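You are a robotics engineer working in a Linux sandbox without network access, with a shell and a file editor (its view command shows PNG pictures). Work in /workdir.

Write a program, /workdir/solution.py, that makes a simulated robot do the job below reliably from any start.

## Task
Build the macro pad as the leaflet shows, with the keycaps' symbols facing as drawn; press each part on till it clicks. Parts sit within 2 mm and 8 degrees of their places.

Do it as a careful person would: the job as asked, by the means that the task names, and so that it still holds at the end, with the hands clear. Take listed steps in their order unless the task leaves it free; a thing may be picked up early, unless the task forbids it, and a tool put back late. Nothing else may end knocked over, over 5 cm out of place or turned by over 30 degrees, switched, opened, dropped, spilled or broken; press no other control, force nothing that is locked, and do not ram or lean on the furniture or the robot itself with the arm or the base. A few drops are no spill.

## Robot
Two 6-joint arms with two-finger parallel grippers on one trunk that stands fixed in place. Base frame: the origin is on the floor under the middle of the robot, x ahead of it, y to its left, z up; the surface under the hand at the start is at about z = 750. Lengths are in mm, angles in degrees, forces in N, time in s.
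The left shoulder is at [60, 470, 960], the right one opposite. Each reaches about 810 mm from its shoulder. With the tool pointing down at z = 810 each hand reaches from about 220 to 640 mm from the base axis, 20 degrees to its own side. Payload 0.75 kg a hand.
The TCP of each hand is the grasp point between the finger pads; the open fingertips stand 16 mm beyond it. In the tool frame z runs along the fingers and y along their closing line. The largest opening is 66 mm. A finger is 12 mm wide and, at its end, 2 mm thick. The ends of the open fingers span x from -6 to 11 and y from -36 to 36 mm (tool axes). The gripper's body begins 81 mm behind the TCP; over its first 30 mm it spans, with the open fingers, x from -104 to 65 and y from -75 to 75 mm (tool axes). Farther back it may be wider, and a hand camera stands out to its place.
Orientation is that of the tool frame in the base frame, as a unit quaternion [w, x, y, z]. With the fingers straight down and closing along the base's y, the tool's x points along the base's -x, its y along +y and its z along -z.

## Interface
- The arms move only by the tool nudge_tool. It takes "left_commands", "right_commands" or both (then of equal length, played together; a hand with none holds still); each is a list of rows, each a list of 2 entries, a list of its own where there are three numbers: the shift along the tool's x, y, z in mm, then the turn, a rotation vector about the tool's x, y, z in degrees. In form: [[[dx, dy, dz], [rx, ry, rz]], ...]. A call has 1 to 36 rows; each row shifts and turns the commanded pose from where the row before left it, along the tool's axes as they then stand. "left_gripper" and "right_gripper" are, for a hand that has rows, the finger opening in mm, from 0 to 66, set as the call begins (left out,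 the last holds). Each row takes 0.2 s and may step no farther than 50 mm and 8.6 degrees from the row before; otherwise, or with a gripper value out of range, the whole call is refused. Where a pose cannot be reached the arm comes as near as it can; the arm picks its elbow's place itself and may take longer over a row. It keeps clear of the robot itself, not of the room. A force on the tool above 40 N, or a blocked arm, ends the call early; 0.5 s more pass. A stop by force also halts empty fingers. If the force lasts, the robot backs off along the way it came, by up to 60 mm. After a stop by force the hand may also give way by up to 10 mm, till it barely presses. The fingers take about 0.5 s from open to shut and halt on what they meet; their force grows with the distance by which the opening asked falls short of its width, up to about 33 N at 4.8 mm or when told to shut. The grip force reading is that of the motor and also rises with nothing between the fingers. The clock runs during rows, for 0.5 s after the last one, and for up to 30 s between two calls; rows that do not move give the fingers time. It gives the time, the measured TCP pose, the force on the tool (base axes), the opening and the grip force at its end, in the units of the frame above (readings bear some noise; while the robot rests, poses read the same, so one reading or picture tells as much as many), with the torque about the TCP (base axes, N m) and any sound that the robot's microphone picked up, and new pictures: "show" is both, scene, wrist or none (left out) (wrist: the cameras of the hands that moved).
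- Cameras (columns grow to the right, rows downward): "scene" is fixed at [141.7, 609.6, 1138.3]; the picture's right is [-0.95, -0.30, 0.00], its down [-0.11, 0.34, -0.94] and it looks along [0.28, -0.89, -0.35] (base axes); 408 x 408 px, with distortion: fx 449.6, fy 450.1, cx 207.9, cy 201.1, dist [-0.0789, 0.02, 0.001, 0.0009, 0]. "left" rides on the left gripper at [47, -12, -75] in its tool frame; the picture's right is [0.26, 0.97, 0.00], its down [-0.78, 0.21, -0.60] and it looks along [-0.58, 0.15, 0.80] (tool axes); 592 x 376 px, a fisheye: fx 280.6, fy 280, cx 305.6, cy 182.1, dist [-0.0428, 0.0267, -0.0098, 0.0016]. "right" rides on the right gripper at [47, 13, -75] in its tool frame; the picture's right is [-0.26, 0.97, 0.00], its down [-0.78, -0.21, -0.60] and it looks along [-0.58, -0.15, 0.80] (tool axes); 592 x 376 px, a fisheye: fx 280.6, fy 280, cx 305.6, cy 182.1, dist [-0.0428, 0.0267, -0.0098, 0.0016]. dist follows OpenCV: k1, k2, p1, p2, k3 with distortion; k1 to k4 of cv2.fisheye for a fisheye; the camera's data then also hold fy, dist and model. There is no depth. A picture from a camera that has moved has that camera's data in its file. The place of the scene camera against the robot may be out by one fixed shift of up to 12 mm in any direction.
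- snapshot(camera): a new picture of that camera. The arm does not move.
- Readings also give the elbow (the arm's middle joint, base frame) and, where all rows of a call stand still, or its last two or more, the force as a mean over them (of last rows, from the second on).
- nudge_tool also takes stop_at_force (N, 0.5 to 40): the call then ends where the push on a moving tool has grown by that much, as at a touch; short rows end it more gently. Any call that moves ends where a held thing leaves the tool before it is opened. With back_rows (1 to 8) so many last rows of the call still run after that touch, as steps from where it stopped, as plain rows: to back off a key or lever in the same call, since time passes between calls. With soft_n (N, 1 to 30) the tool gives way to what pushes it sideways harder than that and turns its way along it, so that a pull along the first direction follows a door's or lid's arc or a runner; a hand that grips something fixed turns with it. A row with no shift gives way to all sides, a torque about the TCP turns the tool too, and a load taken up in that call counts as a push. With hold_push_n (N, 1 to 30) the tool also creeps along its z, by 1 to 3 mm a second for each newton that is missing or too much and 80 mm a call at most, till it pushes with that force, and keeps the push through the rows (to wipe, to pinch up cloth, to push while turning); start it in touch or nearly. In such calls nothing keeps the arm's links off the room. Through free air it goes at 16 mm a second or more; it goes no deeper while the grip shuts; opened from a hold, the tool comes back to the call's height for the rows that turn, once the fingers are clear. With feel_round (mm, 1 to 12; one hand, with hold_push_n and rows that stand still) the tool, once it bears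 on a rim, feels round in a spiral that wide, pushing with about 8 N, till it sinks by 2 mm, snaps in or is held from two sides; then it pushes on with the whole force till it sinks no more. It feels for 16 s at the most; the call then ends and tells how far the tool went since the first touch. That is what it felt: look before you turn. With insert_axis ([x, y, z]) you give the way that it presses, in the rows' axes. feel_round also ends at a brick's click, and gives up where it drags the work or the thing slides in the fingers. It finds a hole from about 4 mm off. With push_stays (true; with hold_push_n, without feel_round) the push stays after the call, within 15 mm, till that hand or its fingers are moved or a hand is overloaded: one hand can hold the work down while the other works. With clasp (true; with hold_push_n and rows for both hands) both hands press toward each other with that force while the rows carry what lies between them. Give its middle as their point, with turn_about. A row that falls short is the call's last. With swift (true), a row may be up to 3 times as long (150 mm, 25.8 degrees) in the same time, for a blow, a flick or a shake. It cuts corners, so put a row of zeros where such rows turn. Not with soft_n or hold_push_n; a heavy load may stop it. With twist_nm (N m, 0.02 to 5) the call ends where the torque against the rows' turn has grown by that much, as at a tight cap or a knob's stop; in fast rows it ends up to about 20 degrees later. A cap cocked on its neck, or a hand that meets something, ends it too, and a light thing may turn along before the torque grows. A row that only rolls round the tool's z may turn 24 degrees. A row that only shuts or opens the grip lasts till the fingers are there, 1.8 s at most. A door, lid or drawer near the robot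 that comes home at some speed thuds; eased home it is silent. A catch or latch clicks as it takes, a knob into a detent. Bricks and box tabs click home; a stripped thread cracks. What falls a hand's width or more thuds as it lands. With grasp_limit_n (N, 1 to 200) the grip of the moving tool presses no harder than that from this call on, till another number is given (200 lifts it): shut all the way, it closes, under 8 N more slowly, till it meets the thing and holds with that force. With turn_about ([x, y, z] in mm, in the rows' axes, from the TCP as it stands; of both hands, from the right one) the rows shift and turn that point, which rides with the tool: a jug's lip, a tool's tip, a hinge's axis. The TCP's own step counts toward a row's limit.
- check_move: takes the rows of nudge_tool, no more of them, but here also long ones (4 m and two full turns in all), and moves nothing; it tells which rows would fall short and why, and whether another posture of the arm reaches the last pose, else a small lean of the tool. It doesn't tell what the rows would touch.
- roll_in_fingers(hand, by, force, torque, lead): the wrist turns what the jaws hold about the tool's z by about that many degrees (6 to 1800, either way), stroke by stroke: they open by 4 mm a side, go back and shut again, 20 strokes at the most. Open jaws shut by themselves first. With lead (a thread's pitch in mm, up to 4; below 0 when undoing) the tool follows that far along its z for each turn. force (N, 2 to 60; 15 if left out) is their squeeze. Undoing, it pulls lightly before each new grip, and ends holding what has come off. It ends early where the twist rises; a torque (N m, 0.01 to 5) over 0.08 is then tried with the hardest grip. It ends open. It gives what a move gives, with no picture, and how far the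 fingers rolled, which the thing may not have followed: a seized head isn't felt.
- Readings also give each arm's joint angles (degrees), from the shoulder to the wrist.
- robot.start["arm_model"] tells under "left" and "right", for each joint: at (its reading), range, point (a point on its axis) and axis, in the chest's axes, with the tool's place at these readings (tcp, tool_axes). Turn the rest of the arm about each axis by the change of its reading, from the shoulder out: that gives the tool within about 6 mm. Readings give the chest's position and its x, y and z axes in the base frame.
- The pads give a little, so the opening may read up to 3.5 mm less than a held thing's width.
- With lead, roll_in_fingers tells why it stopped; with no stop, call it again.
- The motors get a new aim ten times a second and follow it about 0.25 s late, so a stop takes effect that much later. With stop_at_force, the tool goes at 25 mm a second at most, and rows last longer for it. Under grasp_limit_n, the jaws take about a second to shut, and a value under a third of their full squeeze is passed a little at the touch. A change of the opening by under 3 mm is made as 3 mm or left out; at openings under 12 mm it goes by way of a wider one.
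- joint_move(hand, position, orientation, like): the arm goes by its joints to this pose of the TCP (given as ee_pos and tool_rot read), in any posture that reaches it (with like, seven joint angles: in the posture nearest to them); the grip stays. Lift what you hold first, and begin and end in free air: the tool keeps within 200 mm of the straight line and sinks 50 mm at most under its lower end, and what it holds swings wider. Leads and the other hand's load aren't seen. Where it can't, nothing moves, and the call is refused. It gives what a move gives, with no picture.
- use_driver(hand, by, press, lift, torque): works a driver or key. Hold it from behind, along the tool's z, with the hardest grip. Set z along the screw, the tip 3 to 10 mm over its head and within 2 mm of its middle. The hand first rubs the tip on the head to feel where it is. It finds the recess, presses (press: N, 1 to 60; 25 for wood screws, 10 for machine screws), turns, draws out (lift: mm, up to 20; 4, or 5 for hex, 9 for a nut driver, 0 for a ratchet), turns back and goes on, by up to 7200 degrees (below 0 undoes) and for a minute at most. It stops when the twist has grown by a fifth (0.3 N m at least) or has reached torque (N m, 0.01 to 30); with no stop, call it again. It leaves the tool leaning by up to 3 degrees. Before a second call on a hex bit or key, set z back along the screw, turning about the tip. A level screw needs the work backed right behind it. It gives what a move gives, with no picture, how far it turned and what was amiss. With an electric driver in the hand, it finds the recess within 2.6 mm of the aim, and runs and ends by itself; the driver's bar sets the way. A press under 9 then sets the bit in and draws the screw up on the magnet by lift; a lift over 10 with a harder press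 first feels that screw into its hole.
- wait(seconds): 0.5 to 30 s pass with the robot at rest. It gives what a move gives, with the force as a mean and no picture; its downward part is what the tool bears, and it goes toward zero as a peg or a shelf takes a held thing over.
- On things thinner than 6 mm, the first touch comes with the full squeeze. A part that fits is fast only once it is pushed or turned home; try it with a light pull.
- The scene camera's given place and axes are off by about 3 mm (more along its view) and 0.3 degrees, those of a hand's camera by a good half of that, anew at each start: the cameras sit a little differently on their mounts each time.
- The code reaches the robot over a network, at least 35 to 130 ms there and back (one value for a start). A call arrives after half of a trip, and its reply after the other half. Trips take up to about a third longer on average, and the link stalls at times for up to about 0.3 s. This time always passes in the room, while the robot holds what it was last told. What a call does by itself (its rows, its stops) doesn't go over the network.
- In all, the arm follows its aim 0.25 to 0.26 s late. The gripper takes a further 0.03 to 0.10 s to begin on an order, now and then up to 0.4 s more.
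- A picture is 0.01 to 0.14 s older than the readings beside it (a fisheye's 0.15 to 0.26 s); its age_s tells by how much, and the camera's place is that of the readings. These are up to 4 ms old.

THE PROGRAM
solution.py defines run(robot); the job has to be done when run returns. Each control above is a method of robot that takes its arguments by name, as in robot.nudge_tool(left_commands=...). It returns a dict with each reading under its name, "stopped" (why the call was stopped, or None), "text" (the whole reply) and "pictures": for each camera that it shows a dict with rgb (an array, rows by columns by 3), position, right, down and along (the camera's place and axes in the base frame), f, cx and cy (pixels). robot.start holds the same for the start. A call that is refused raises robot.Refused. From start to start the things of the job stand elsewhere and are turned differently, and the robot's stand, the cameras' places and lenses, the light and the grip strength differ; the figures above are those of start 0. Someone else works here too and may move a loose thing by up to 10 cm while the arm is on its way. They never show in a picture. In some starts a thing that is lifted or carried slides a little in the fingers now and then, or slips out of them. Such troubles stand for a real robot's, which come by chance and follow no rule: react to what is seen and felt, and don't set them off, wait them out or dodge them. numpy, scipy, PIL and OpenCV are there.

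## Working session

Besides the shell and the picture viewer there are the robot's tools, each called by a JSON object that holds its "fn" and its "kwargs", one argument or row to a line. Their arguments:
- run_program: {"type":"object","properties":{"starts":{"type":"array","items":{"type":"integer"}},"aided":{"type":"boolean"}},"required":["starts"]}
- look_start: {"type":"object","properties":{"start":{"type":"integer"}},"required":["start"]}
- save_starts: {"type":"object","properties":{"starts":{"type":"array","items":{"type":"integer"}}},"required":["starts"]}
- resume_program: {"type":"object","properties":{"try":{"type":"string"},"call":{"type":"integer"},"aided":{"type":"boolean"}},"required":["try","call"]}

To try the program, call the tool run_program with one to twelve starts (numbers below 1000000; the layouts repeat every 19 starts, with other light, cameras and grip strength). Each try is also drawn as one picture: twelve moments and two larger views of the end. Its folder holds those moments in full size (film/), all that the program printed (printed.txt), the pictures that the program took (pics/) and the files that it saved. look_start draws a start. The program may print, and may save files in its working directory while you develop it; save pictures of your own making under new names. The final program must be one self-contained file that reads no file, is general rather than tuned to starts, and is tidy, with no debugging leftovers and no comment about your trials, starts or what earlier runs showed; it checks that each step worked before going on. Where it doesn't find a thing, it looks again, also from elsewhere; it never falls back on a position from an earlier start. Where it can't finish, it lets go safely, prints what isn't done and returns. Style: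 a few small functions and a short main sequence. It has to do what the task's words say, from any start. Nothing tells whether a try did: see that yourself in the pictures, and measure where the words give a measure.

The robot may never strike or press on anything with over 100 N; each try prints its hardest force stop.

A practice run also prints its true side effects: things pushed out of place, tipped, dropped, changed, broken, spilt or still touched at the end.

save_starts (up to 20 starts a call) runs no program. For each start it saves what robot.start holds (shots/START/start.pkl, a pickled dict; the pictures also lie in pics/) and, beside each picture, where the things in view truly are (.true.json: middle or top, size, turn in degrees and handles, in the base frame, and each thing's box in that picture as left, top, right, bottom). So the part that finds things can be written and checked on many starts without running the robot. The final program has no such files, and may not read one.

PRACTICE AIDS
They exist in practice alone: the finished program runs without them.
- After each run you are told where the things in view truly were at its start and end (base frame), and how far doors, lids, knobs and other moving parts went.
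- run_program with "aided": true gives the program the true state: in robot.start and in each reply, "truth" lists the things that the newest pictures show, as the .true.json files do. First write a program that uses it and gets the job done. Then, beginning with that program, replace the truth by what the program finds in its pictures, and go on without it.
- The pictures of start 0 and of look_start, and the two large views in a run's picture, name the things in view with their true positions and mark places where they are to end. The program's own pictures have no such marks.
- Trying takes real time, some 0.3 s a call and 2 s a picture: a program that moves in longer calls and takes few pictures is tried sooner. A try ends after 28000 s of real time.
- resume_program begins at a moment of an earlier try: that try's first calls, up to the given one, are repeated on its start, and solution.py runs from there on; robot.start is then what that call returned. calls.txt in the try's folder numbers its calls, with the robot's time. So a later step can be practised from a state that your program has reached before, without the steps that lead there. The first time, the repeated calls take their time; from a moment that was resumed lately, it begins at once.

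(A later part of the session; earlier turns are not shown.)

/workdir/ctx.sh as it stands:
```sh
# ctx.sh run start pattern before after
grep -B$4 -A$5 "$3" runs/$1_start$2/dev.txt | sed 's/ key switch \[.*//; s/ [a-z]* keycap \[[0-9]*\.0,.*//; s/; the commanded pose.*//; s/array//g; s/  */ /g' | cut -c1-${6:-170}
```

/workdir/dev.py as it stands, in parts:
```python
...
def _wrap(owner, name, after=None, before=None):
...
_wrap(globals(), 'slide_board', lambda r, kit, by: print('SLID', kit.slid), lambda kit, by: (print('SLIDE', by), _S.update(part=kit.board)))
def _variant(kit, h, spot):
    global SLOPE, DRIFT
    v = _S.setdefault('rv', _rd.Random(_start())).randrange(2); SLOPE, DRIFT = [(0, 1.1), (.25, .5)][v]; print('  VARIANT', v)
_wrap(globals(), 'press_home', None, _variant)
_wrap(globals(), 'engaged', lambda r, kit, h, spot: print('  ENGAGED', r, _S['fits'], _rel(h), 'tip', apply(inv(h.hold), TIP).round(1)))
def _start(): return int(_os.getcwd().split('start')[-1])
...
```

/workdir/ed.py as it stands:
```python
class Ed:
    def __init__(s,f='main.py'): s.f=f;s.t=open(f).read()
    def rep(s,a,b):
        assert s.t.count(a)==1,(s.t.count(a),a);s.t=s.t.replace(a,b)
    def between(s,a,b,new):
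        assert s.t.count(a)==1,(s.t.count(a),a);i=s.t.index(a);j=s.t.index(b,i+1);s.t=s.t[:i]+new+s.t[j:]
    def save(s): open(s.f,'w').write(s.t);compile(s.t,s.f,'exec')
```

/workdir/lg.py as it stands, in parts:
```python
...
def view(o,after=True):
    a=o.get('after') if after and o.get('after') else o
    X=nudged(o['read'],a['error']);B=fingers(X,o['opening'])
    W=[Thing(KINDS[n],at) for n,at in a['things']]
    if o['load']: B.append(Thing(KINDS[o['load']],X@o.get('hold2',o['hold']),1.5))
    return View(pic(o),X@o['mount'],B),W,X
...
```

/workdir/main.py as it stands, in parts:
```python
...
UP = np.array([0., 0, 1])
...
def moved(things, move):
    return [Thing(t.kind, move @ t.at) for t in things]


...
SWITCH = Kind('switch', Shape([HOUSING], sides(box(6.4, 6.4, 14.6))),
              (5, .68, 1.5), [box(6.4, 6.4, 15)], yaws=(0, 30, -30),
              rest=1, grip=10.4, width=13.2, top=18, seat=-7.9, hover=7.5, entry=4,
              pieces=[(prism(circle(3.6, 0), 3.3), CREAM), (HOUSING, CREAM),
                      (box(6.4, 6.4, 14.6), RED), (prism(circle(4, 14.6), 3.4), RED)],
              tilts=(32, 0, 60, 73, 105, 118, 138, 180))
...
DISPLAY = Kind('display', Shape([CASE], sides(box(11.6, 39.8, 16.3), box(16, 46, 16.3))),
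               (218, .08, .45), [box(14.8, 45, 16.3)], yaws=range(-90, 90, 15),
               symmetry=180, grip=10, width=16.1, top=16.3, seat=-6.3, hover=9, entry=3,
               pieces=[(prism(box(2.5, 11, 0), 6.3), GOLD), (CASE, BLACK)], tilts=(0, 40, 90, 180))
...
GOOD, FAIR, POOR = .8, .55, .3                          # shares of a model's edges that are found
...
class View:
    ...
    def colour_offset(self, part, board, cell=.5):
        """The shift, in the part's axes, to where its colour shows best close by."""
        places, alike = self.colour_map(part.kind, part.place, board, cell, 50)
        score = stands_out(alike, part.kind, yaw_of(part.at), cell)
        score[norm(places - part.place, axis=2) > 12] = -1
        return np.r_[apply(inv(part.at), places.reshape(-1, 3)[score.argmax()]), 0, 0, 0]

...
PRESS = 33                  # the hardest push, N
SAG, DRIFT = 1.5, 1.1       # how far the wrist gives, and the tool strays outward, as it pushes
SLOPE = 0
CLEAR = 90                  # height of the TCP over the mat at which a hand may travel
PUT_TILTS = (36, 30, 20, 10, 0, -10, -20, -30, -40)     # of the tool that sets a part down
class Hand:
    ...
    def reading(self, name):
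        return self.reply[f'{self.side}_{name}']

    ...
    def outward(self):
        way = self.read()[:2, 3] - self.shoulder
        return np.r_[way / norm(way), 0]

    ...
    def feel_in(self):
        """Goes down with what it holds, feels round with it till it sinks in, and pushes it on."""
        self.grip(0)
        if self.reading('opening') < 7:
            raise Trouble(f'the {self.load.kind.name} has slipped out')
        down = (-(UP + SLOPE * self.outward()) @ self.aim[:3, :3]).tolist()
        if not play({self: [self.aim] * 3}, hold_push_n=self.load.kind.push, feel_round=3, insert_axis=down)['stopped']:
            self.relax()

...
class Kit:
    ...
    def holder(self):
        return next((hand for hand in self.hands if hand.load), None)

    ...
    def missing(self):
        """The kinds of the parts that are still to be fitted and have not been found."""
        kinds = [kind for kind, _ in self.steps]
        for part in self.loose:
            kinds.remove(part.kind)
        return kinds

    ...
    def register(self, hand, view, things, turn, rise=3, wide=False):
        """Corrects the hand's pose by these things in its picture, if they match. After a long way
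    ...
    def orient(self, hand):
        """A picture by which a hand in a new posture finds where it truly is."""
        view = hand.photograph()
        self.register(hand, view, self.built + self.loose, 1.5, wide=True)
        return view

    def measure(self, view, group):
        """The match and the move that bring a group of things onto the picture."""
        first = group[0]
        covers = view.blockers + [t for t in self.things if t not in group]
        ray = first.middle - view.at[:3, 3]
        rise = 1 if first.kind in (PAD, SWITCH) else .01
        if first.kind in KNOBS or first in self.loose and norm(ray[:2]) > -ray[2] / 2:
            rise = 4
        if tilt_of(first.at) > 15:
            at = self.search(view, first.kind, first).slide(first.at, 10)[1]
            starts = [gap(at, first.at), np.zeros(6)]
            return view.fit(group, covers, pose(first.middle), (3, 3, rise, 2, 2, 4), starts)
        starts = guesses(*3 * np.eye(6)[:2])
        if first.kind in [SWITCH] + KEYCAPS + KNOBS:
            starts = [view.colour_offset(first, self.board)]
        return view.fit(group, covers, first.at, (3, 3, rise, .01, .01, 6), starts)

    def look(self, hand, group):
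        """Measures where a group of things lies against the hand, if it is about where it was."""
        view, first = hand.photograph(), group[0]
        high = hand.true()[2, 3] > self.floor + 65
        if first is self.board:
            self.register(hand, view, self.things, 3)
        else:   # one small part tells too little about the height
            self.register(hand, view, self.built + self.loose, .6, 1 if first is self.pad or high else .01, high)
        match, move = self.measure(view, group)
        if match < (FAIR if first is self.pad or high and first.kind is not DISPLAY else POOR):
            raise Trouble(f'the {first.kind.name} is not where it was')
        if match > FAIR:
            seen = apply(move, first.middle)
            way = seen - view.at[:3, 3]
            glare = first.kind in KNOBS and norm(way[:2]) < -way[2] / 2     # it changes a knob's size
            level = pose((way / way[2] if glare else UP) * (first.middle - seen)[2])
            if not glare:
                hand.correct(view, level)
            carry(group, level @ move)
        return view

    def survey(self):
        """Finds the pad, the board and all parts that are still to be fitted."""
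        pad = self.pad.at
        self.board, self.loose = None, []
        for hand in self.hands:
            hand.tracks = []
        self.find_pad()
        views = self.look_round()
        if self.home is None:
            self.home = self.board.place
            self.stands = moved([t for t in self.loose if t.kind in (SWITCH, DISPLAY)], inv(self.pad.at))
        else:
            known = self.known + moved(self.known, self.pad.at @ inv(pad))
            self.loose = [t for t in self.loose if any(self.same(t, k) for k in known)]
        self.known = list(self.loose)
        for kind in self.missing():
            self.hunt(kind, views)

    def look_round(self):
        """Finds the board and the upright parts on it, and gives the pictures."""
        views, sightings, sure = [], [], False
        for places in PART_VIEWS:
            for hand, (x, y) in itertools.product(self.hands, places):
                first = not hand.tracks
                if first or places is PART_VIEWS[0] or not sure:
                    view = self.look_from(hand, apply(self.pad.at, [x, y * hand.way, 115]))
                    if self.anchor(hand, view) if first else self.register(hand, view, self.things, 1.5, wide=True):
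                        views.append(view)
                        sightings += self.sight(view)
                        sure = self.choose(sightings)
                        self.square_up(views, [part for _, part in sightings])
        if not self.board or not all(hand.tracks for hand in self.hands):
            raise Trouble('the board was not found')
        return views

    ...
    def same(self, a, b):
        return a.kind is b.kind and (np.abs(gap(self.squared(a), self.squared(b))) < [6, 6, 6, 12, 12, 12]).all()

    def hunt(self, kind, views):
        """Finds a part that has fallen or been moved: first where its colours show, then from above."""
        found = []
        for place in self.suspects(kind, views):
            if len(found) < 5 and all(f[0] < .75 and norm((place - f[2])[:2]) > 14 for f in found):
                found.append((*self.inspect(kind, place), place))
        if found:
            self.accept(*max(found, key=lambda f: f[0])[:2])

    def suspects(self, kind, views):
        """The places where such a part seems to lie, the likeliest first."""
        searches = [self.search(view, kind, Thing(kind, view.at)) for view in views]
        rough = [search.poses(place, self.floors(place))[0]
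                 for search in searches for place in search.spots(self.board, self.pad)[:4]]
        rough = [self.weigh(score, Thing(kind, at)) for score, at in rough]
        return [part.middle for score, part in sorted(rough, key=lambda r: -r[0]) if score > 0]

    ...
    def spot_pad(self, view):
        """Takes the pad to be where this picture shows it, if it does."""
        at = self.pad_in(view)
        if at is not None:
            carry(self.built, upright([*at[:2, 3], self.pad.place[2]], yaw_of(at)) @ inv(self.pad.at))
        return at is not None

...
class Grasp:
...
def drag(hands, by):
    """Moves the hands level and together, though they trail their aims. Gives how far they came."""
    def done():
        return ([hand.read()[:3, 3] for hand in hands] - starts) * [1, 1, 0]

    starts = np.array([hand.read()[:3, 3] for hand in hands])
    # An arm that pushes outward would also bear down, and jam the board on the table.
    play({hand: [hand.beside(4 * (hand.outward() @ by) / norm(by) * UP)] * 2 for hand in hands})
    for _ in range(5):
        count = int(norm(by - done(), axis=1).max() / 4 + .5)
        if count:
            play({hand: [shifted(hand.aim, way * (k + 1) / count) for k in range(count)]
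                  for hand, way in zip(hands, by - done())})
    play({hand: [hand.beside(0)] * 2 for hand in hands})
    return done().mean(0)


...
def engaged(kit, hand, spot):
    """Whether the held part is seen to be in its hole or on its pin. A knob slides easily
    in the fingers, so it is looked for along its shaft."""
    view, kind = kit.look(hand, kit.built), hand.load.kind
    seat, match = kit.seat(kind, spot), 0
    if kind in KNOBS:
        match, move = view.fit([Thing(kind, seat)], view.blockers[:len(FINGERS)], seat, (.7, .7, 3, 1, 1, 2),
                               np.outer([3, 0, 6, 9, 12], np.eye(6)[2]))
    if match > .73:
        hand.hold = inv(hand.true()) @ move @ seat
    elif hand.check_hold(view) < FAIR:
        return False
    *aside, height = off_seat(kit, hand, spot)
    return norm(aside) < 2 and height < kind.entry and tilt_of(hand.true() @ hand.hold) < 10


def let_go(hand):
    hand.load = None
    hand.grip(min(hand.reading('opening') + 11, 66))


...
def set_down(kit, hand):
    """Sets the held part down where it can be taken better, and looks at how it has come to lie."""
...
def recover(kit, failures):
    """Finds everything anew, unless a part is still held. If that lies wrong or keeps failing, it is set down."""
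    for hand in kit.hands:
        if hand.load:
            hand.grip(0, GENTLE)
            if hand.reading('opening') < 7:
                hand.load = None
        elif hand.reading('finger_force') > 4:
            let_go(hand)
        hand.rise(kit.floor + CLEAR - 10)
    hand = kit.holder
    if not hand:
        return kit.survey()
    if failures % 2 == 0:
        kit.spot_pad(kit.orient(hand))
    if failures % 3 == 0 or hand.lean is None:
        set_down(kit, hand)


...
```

View /workdir/v/m.png

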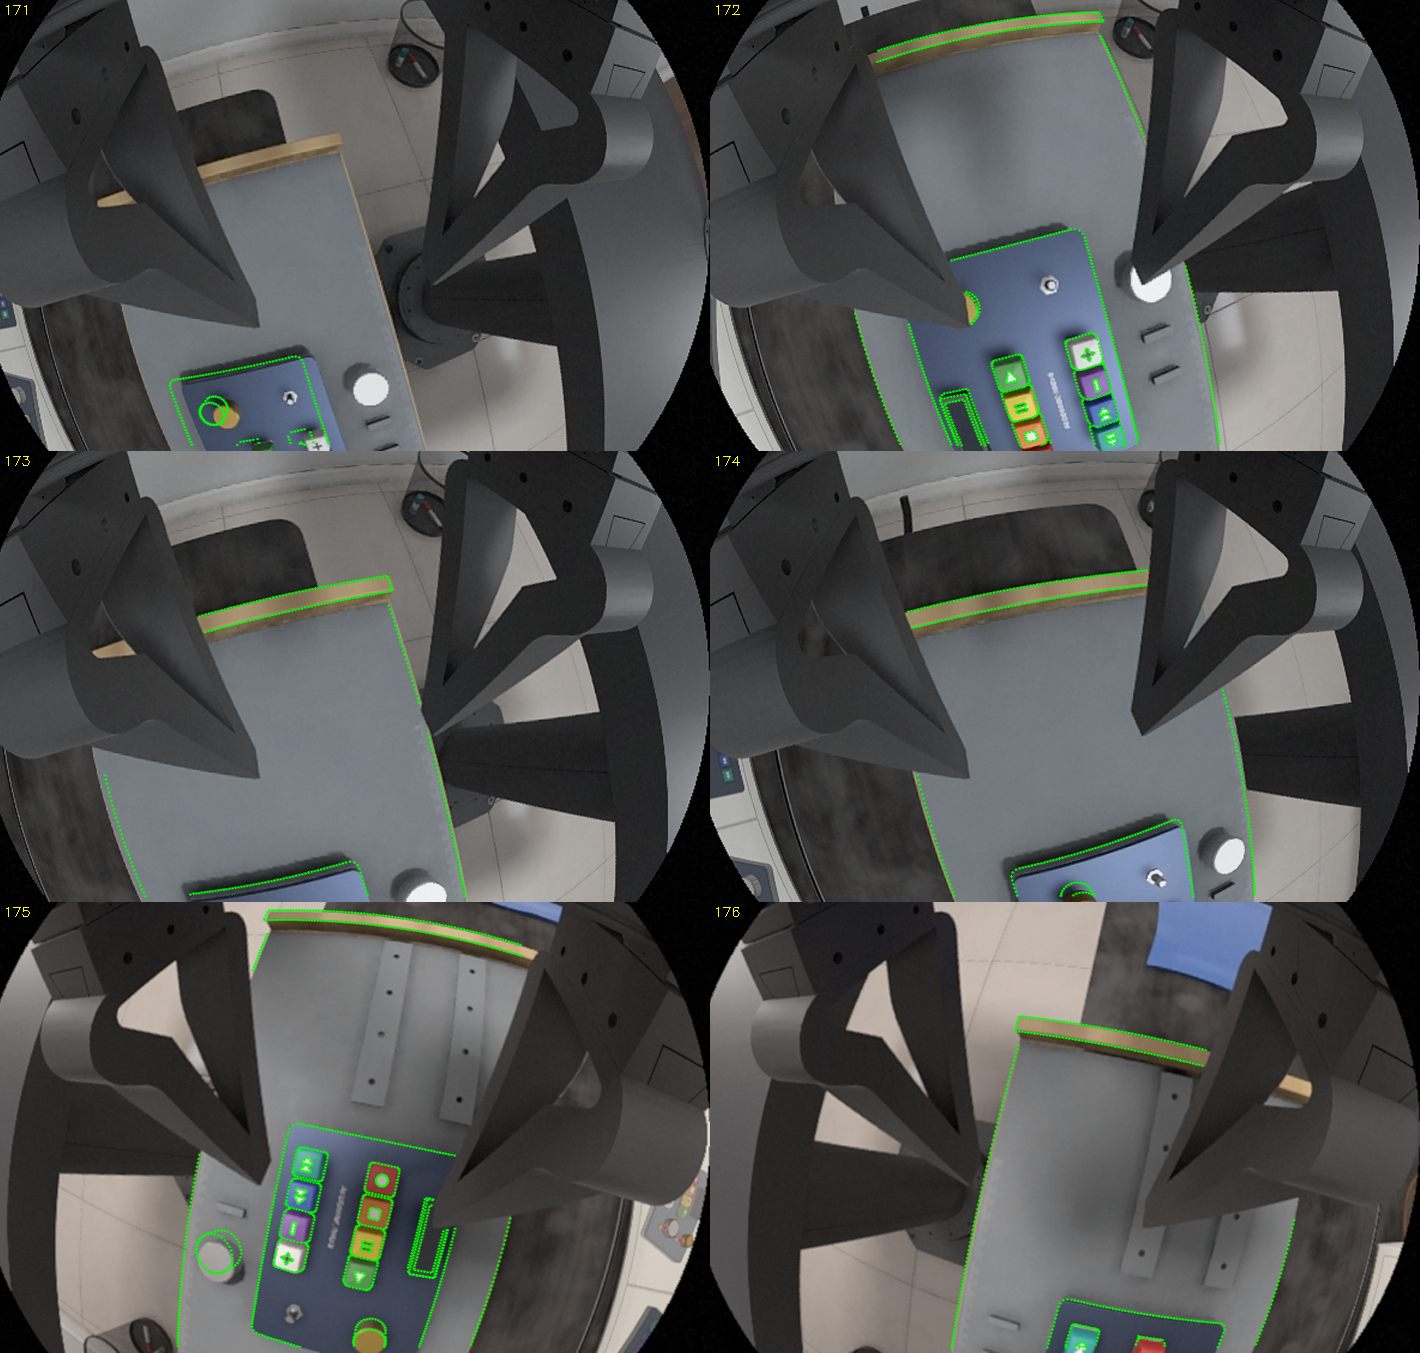

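```bash
cd /workdir && cat > e1.py <<'E'
from ed import Ed
e=Ed()
e.rep("""SAG, DRIFT = 1.5, 1.1       # how far the wrist gives, and the tool strays outward, as it pushes
SLOPE = 0
""","""SAG, DRIFT = 1.5, 1.2       # how far the wrist gives, and the tool strays outward, as it pushes
""")
e.rep("(UP + SLOPE * self.outward())","(UP + .12 * self.outward())")
e.rep("self.register(hand, view, self.things, 3)","self.register(hand, view, self.things, 3, wide=True)")
e.rep("""        match, move = self.measure(view, group)
        if match < (FAIR if""","""        match, move = self.measure(view, group)
        if match < FAIR and first is self.pad and self.spot_pad(view):     # a push has dragged it along
            match, move = self.measure(view, group)
        if match < (FAIR if""")
e.rep("starts = [view.colour_offset(first, self.board)]","starts = [view.colour_offset(first, self.board), np.zeros(6)]")
e.between("        if self.home is None:","    def look_round(",'''        if self.home is None:
            self.home, self.known = self.board.place, self.loose
            self.stands = moved([t for t in self.loose if t.kind in (SWITCH, DISPLAY)], inv(self.pad.at))
        known = self.known + moved(self.known, self.pad.at @ inv(pad))
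        strange = [t for t in self.loose if not any(self.same(t, k) for k in known)]
        self.loose = [t for t in self.loose if t not in strange]
        self.known = list(self.loose)
        for kind in self.missing():
            self.hunt(kind, [t.middle for t in strange if t.kind is kind and t.kind in self.missing()] + self.suspects(kind, views))

''')
e.rep(" and t.kind in self.missing()]","]")
e.between("    def hunt(self, kind, views):","            if len(found) < 5",'''    def hunt(self, kind, places):
        """Looks from above at these places for a part that has fallen or been moved."""
        found = []
        for place in places:
''')
e.rep("""        count = int(norm(by - done(), axis=1).max() / 4 + .5)
        if count:
""","""        count = int(norm(by - done(), axis=1).max() / 4)
        if count > 1:
""")
e.rep("    if match > .73:","    if match > .68:")
e.rep("""            if hand.reading('opening') < 7:
                hand.load = None
        elif hand.reading('finger_force') > 4:
            let_go(hand)
""","""        if hand.reading('finger_force') > 4 and not hand.load or hand.reading('opening') < 7:
            let_go(hand)
""")
e.rep("""    if failures % 2 == 0:
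        kit.spot_pad(kit.orient(hand))
    if failures % 3 == 0 or hand.lean is None:
        set_down(kit, hand)
""","""    if failures % 3 == 0 or hand.lean is None:
        set_down(kit, hand)
""")
e.rep("""    hand = kit.holder
    if not hand:
        return kit.survey()
    if failures % 3 == 0 or hand.lean is None:
        set_down(kit, hand)
""","""    if not kit.holder:
        kit.survey()
    elif failures % 3 == 0 or kit.holder.lean is None:
        set_down(kit, kit.holder)
""")
e.save()
d=Ed('dev.py')
d.between("def _variant(","_wrap(globals(), 'engaged'","")
d.save()
E
python e1.py; sed -n '/    def survey/,/    def look_round/p' main.py; ./ctx.sh 040 86 "was not gripped" 22 3 200
```

```text
    def survey(self):
        """Finds the pad, the board and all parts that are still to be fitted."""
        pad = self.pad.at
        self.board, self.loose = None, []
        for hand in self.hands:
            hand.tracks = []
        self.find_pad()
        views = self.look_round()
        if self.home is None:
            self.home, self.known = self.board.place, self.loose
            self.stands = moved([t for t in self.loose if t.kind in (SWITCH, DISPLAY)], inv(self.pad.at))
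        known = self.known + moved(self.known, self.pad.at @ inv(pad))
        strange = [t for t in self.loose if not any(self.same(t, k) for k in known)]
        self.loose = [t for t in self.loose if t not in strange]
        self.known = list(self.loose)
        for kind in self.missing():
            self.hunt(kind, [t.middle for t in strange if t.kind is kind] + self.suspects(kind, views))

    def look_round(self):
 TOP c337 34 [-0.3 -0.6 1.7] [3.2, -2.5, 7.8] clicked False
 TEXT heard: snap
 TOP c338 29 [-0.2 -0.3 0.5] [2.1, -1.3, 9.7] clicked True
 RELAX [ 0. 0. 0. -0. 0. 0.1] [-1.7, 1.2, 8.7] None
===== 5 switch [452.9 117.3 769.2] tilt 0 yaw 1 c341 FIT left tilt 30 stretch 463 roll 93 at [453. 123. 785.] open 24 cost 41 crowd 0
 look#46 c343 t=422 [0.85, 0.96] err [-1.9 1.8 1.6 0.2 2.9 8.3] switch [452.8 117.1 760.2] 0.8 tip [-1.9 2.4 56.7]
 look#47 c345 t=425 [0.89, 1.0] err [-1.6 1.9 1.2 1. 3.4 8.2] switch [452.8 117.2 760.2] 0.3 tip [-0.3 1.6 21.3]
 settle 12 [ 0.03 -0.04 0.53] lag [ 5.6 -1.7 7.3]
 look#48 c358 t=435 [0.87, 0.89] err [-1.6 2.2 0.7 0.8 3.3 8.1] switch [452.9 117.2 760.2] 0.0 tip [-0.2 -0.7 9.3]
 settle 9 [-0.22 -0.48 0.8 ] lag [ 5.3 -3.3 11.1]
 look#49 c368 t=443 [0.91, 0.87] err [-1.7 2.4 0.6 0. 3.3 8.1] switch [452.9 117.2 760.2] -0.3 tip [ 0.2 -0.6 9.6]
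 GRIP left 14.2 13.8 moved [0.3 0.3 0. ] tip [ 0.46 -0.38 9.63]
 look#50 c372 t=448 [0.88, 0.84] err [-1.8 2.1 0.5 0.2 3. 8.2] switch [453. 117.3 760.2] 1.1 tip [-3.9 3.1 6.9]
 settle 11 [ 0.36 0.11 -0.78] lag [ 5.5 -0.8 9.5]
 look#51 c384 t=457 [0.76, 0.72] err [-2.1 2.4 1.4 0. 2.7 8.3] switch [456.1 117.3 760.2] 2.0 tip [-3.6 -0.9 13. ]
 settle 7 [ 0.33 0.24 -0.01] lag [ 5.9 -2. 7.3]
 look#52 c392 t=463 [0.84, 0.74] err [-2.1 2.2 2. 1.3 3.1 8.3] switch [456.1 117.3 760.2] 0.8 tip [-0.3 -1.4 11.8]
 GRIP left 14.2 13.6 moved [1.5 0.7 0.5] tip [ 1.19 -0.65 12.33]
 look#53 c396 t=468 [0.71, 0.5] err [-1.4 2.3 2.1 1.8 3.5 7.9] switch [456.1 117.3 760.2] 0.8 tip [-6.2 2.3 7.7]
 settle 22 [ 0.14 -0.67 0.27] lag [ 4.7 -5.2 11.1]
 look#54 c419 t=486 [0.74, 0.58] err [-1.6 2.2 1.7 1.8 3.8 8.1] switch [456.1 118.5 760.2] 1.3 tip [-0.2 -1.6 11.9]
 GRIP left 17.1 15.3 moved [-0.3 -0.5 0.1] tip [-0.55 -2.11 12. ]
Trouble: the switch was not gripped
RECOVER 1 c421
 sight#56 c428 right [] board True seen 8 missing before 14 [-1.6 3.3 -1.7 -1.3 1.4 2.7]
 sight#57 c430 right [0.95] board True seen 4 missing before 9 [ 0.4 -0.3 0.8 -0.3 1.5 3. ]
```

```bash
cd /workdir && for s in 79 80 83 89 94; do echo "## $s"; grep "Trouble\|=====.*TURN\|INSPECT\|SET DOWN\|put \|HUNT" runs/040_start$s/dev.txt | sed 's/array//g; s/  */ /g; s/; the commanded.*//' | cut -c1-190 | head -22; done
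```

```text
## 79
Trouble: the switch did not click
Trouble: a move was stopped (stopped in row 4 (right hand): the held thing left the tool
HUNT switch
 INSPECT#74 c428 t=593 [0.81] [459. -29. 769.] score 1.01 switch [458.1 -26.5 768.8] tilt 35 yaw -18 | key switch [457.0, -24.0, 770.0] yaw -108.0 tilt 32
===== 6 switch [458.1 -26.5 768.8] tilt 35 yaw -18 c429 TURN left tilt -25 stretch 565 roll 48 at [456. -26. 782.] open 24 cost 51 crowd 0
SET DOWN c447
 put left tilt -30 stretch 570 roll -107 at [331. -25. 784.] switch [329.3 -26.1 768.9] tilt 29 yaw -146
 INSPECT#81 c463 t=656 [0.71] [330. -26. 769.] score 0.88 switch [319.4 -30.7 767.7] tilt 105 yaw 36 | key switch [318.0, -29.0, 765.0] yaw 121.0 tilt 105
===== 6 switch [319.4 -30.7 767.7] tilt 105 yaw 36 c463 TURN right tilt -42 stretch 391 roll -113 at [314. -34. 780.] open 25 cost 44 crowd 0
SET DOWN c480
 put right tilt 30 stretch 312 roll -65 at [ 328. -212. 778.] switch [ 327.9 -202.1 768.8] tilt 30 yaw 88
 INSPECT#88 c496 t=707 [0.78] [ 328. -201. 769.] score 0.89 switch [ 327.1 -189.1 767.9] tilt 116 yaw -93 | key switch [327.0, -188.0, 765.0] yaw 1.0 tilt 118
===== 6 switch [ 327.1 -189.1 767.9] tilt 116 yaw -93 c496 TURN right tilt 30 stretch 476 roll 25 at [ 328. -180. 778.] open 24 cost 52 crowd 0
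SET DOWN c509
 put right tilt -30 stretch 292 roll -111 at [ 323. -203. 781.] switch [ 327.9 -202.1 768.6] tilt 57 yaw 17
 INSPECT#95 c524 t=761 [0.77] [ 328. -202. 768.] score 0.88 switch [ 335. -199.4 767.9] tilt 108 yaw -162 | key switch [335.0, -198.0, 765.0] yaw -73.0 tilt 105
===== 6 switch [ 335. -199.4 767.9] tilt 108 yaw -162 c524 TURN right tilt 30 stretch 486 roll -17 at [ 344. -196. 778.] open 24 cost 46 crowd 0
SET DOWN c536
 put right tilt -40 stretch 462 roll 148 at [ 334. -204. 780.] switch [ 327.9 -202.1 768.6] tilt 39 yaw 166
 INSPECT#102 c555 t=820 [0.75] [ 328. -202. 769.] score 0.95 switch [ 327.1 -199.6 768.5] tilt 34 yaw 166 | key switch [327.0, -198.0, 766.0] yaw 76.0 tilt 32
Trouble: a rail of the board was missed
Trouble: a rail of the board was missed
## 80
Trouble: a move was stopped (stopped in row 5 (left hand): the held thing left the tool
HUNT switch
 INSPECT#19 c79 t=150 [0.9] [491. 174. 767.] score 1.02 switch [490.8 172.9 767.5] tilt 1 yaw 84 | key switch [487.0, 172.0, 768.0] yaw -94.0 tilt 0
Trouble: a move was stopped (stopped in row 1 (left hand): the force on the tool passed its limit at 40 N (the readings are from after the stop)
## 83
Trouble: the orange keycap is not where it was
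HUNT orange keycap
 INSPECT#85 c516 t=610 [0.85] [420. -95. 763.] score 0.84 orange keycap [419.4 -95.3 763.1] tilt 3 yaw 14 | orange keycap [421.0, -95.0, 764.0] yaw -75.0 tilt 0
Trouble: a move was stopped (stopped in row 9 (left hand): the held thing left the tool
HUNT large knob
 INSPECT#149 c975 t=1177 [0.0] [309. 218. 765.] score 0.96 large knob [311.8 214.7 766.2] tilt 7 yaw -39 | key switch [355.0, 58.0, 777.0] yaw -88.0 tilt 0
## 89
Trouble: a move was stopped (stopped in row 2 (left hand): the held thing left the tool
HUNT switch
 INSPECT#74 c449 t=591 [0.94] [337. -7. 768.] score 0.5 switch [330.3 4.4 759. ] tilt 139 yaw 180 | key switch [435.0, 8.0, 777.0] yaw -90.0 tilt 0
 INSPECT#75 c451 t=594 [0.81] [339. -51. 767.] score 0.33 switch [330.9 -67.1 758.9] tilt 138 yaw 96 | blue keycap [403.0, -137.0, 764.0] yaw -91.0 tilt 0
 INSPECT#76 c453 t=597 [0.92] [437. -9. 785.] score 0.76 switch [435.2 -12.8 785.2] tilt 1 yaw -179 | key switch [435.0, -11.0, 778.0] yaw -90.0 tilt 0
Trouble: the large knob did not click
SET DOWN c1076
 put left tilt 36 stretch 520 roll 115 at [381. -59. 778.] large knob [381.2 -66. 767.4] tilt 3 yaw -19
 INSPECT#168 c1091 t=1399 [0.81] [381. -64. 769.] score 0.98 large knob [380.6 -61.5 765.1] tilt 3 yaw 119 | key switch [429.0, -31.0, 777.0] yaw -91.0 tilt 0
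Trouble: the large knob is not where it was
HUNT large knob
 INSPECT#178 c1114 t=1445 [0.79] [362. 97. 764.] score 0.2 large knob [341.9 107.8 770.4] tilt 87 yaw -136 | key switch [430.0, 26.0, 777.0] yaw -91.0 tilt 0
 INSPECT#179 c1116 t=1449 [0.94] [531. 179. 764.] score 0.15 large knob [515.9 161.4 770.3] tilt 96 yaw -175 | key switch [473.0, 26.0, 777.0] yaw -91.0 tilt 0
 INSPECT#180 c1118 t=1453 [0.89] [544. 37. 764.] score 0.03 large knob [557. 24.4 770.3] tilt 82 yaw 0 | key switch [473.0, 26.0, 777.0] yaw -91.0 tilt 0
 INSPECT#181 c1120 t=1456 [1.0] [358. 125. 764.] score 0.29 large knob [334.8 139.4 770.4] tilt 99 yaw 175 | key switch [430.0, 26.0, 777.0] yaw -91.0 tilt 0
 INSPECT#182 c1122 t=1460 [0.88] [541. 63. 764.] score 0.07 large knob [521. 76. 770.3] tilt 86 yaw 120 | key switch [473.0, 26.0, 777.0] yaw -91.0 tilt 0
Trouble: the large knob was not found
HUNT large knob
 INSPECT#190 c1140 t=1498 [0.86] [362. 98. 766.] score 0.17 large knob [342.3 109.7 772.6] tilt 88 yaw -133 | key switch [430.0, 26.0, 777.0] yaw -91.0 tilt 0
 INSPECT#191 c1142 t=1502 [0.86] [546. 25. 766.] score -0.05 large knob [563.7 18.6 772.6] tilt 88 yaw -40 | key switch [473.0, 26.0, 777.0] yaw -91.0 tilt 0
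 INSPECT#192 c1144 t=1505 [0.0] [417. 175. 766.] score -0.03 large knob [406.1 157.7 772.6] tilt 90 yaw 100 | key switch [430.0, 26.0, 777.0] yaw -91.0 tilt 0
 INSPECT#193 c1146 t=1508 [0.94] [529. 179. 766.] score 0.16 large knob [515.6 161.7 772.6] tilt 94 yaw 174 | key switch [473.0, 26.0, 777.0] yaw -91.0 tilt 0
## 94
Trouble: the switch did not click
Trouble: a move was stopped (stopped in row 6 (left hand): the held thing left the tool
HUNT switch
 INSPECT#61 c290 t=414 [0.87] [330. 47. 765.] score 0.77 switch [330.6 47.1 764.7] tilt 139 yaw 116 | key switch [331.0, 48.0, 766.0] yaw 113.0 tilt 141
===== 5 switch [330.6 47.1 764.7] tilt 139 yaw 116 c290 TURN left tilt -25 stretch 423 roll -51 at [330. 50. 778.] open 23 cost 166 crowd 0
SET DOWN c304
 put left tilt -30 stretch 376 roll 87 at [279. 68. 776.] switch [282.7 64.9 764.8] tilt 134 yaw 162
 INSPECT#68 c319 t=469 [0.83] [284. 64. 765.] score 0.92 switch [283.3 63.8 764.3] tilt 116 yaw -28 | key switch [283.0, 64.0, 765.0] yaw 151.0 tilt 118
===== 5 switch [283.3 63.8 764.3] tilt 116 yaw -28 c319 TURN left tilt -42 stretch 350 roll 124 at [278. 67. 776.] open 25 cost 47 crowd 0
SET DOWN c350
 put left tilt 36 stretch 356 roll 70 at [283. 76. 773.] switch [282.7 64.9 765.1] tilt 32 yaw -91
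 INSPECT#75 c363 t=528 [0.81] [282. 66. 766.] score 0.84 switch [281.7 56.5 764.1] tilt 105 yaw 99 | key switch [282.0, 56.0, 765.0] yaw -89.0 tilt 105
===== 5 switch [281.7 56.5 764.1] tilt 105 yaw 99 c364 TURN right tilt -25 stretch 492 roll 42 at [282. 54. 778.] open 25 cost 56 crowd 0
SET DOWN c377
 put right tilt 36 stretch 253 roll -42 at [ 292. -250. 772.] switch [ 292.5 -239.2 765.1] tilt 44 yaw 88
 INSPECT#82 c411 t=594 [0.85] [ 293. -239. 765.] score 0.83 switch [ 290.3 -242. 764.3] tilt 73 yaw 92 | key switch [295.0, -242.0, 766.0] yaw -91.0 tilt 73
===== 5 switch [ 290.3 -242. 764.3] tilt 73 yaw 92 c411 TURN right tilt 0 stretch 327 roll 40 at [ 291. -239. 778.] open 25 cost 23 crowd 0
SET DOWN c436
 put right tilt -40 stretch 385 roll 147 at [ 299. -243. 778.] switch [ 292.5 -239.2 765.2] tilt 30 yaw 146
 INSPECT#91 c461 t=666 [0.87] [ 295. -240. 766.] score 0.89 switch [ 303. -242. 764.9] tilt 32 yaw 150 | key switch [307.0, -242.0, 766.0] yaw -29.0 tilt 32
Trouble: the switch did not click
Trouble: the purple keycap did not click
```

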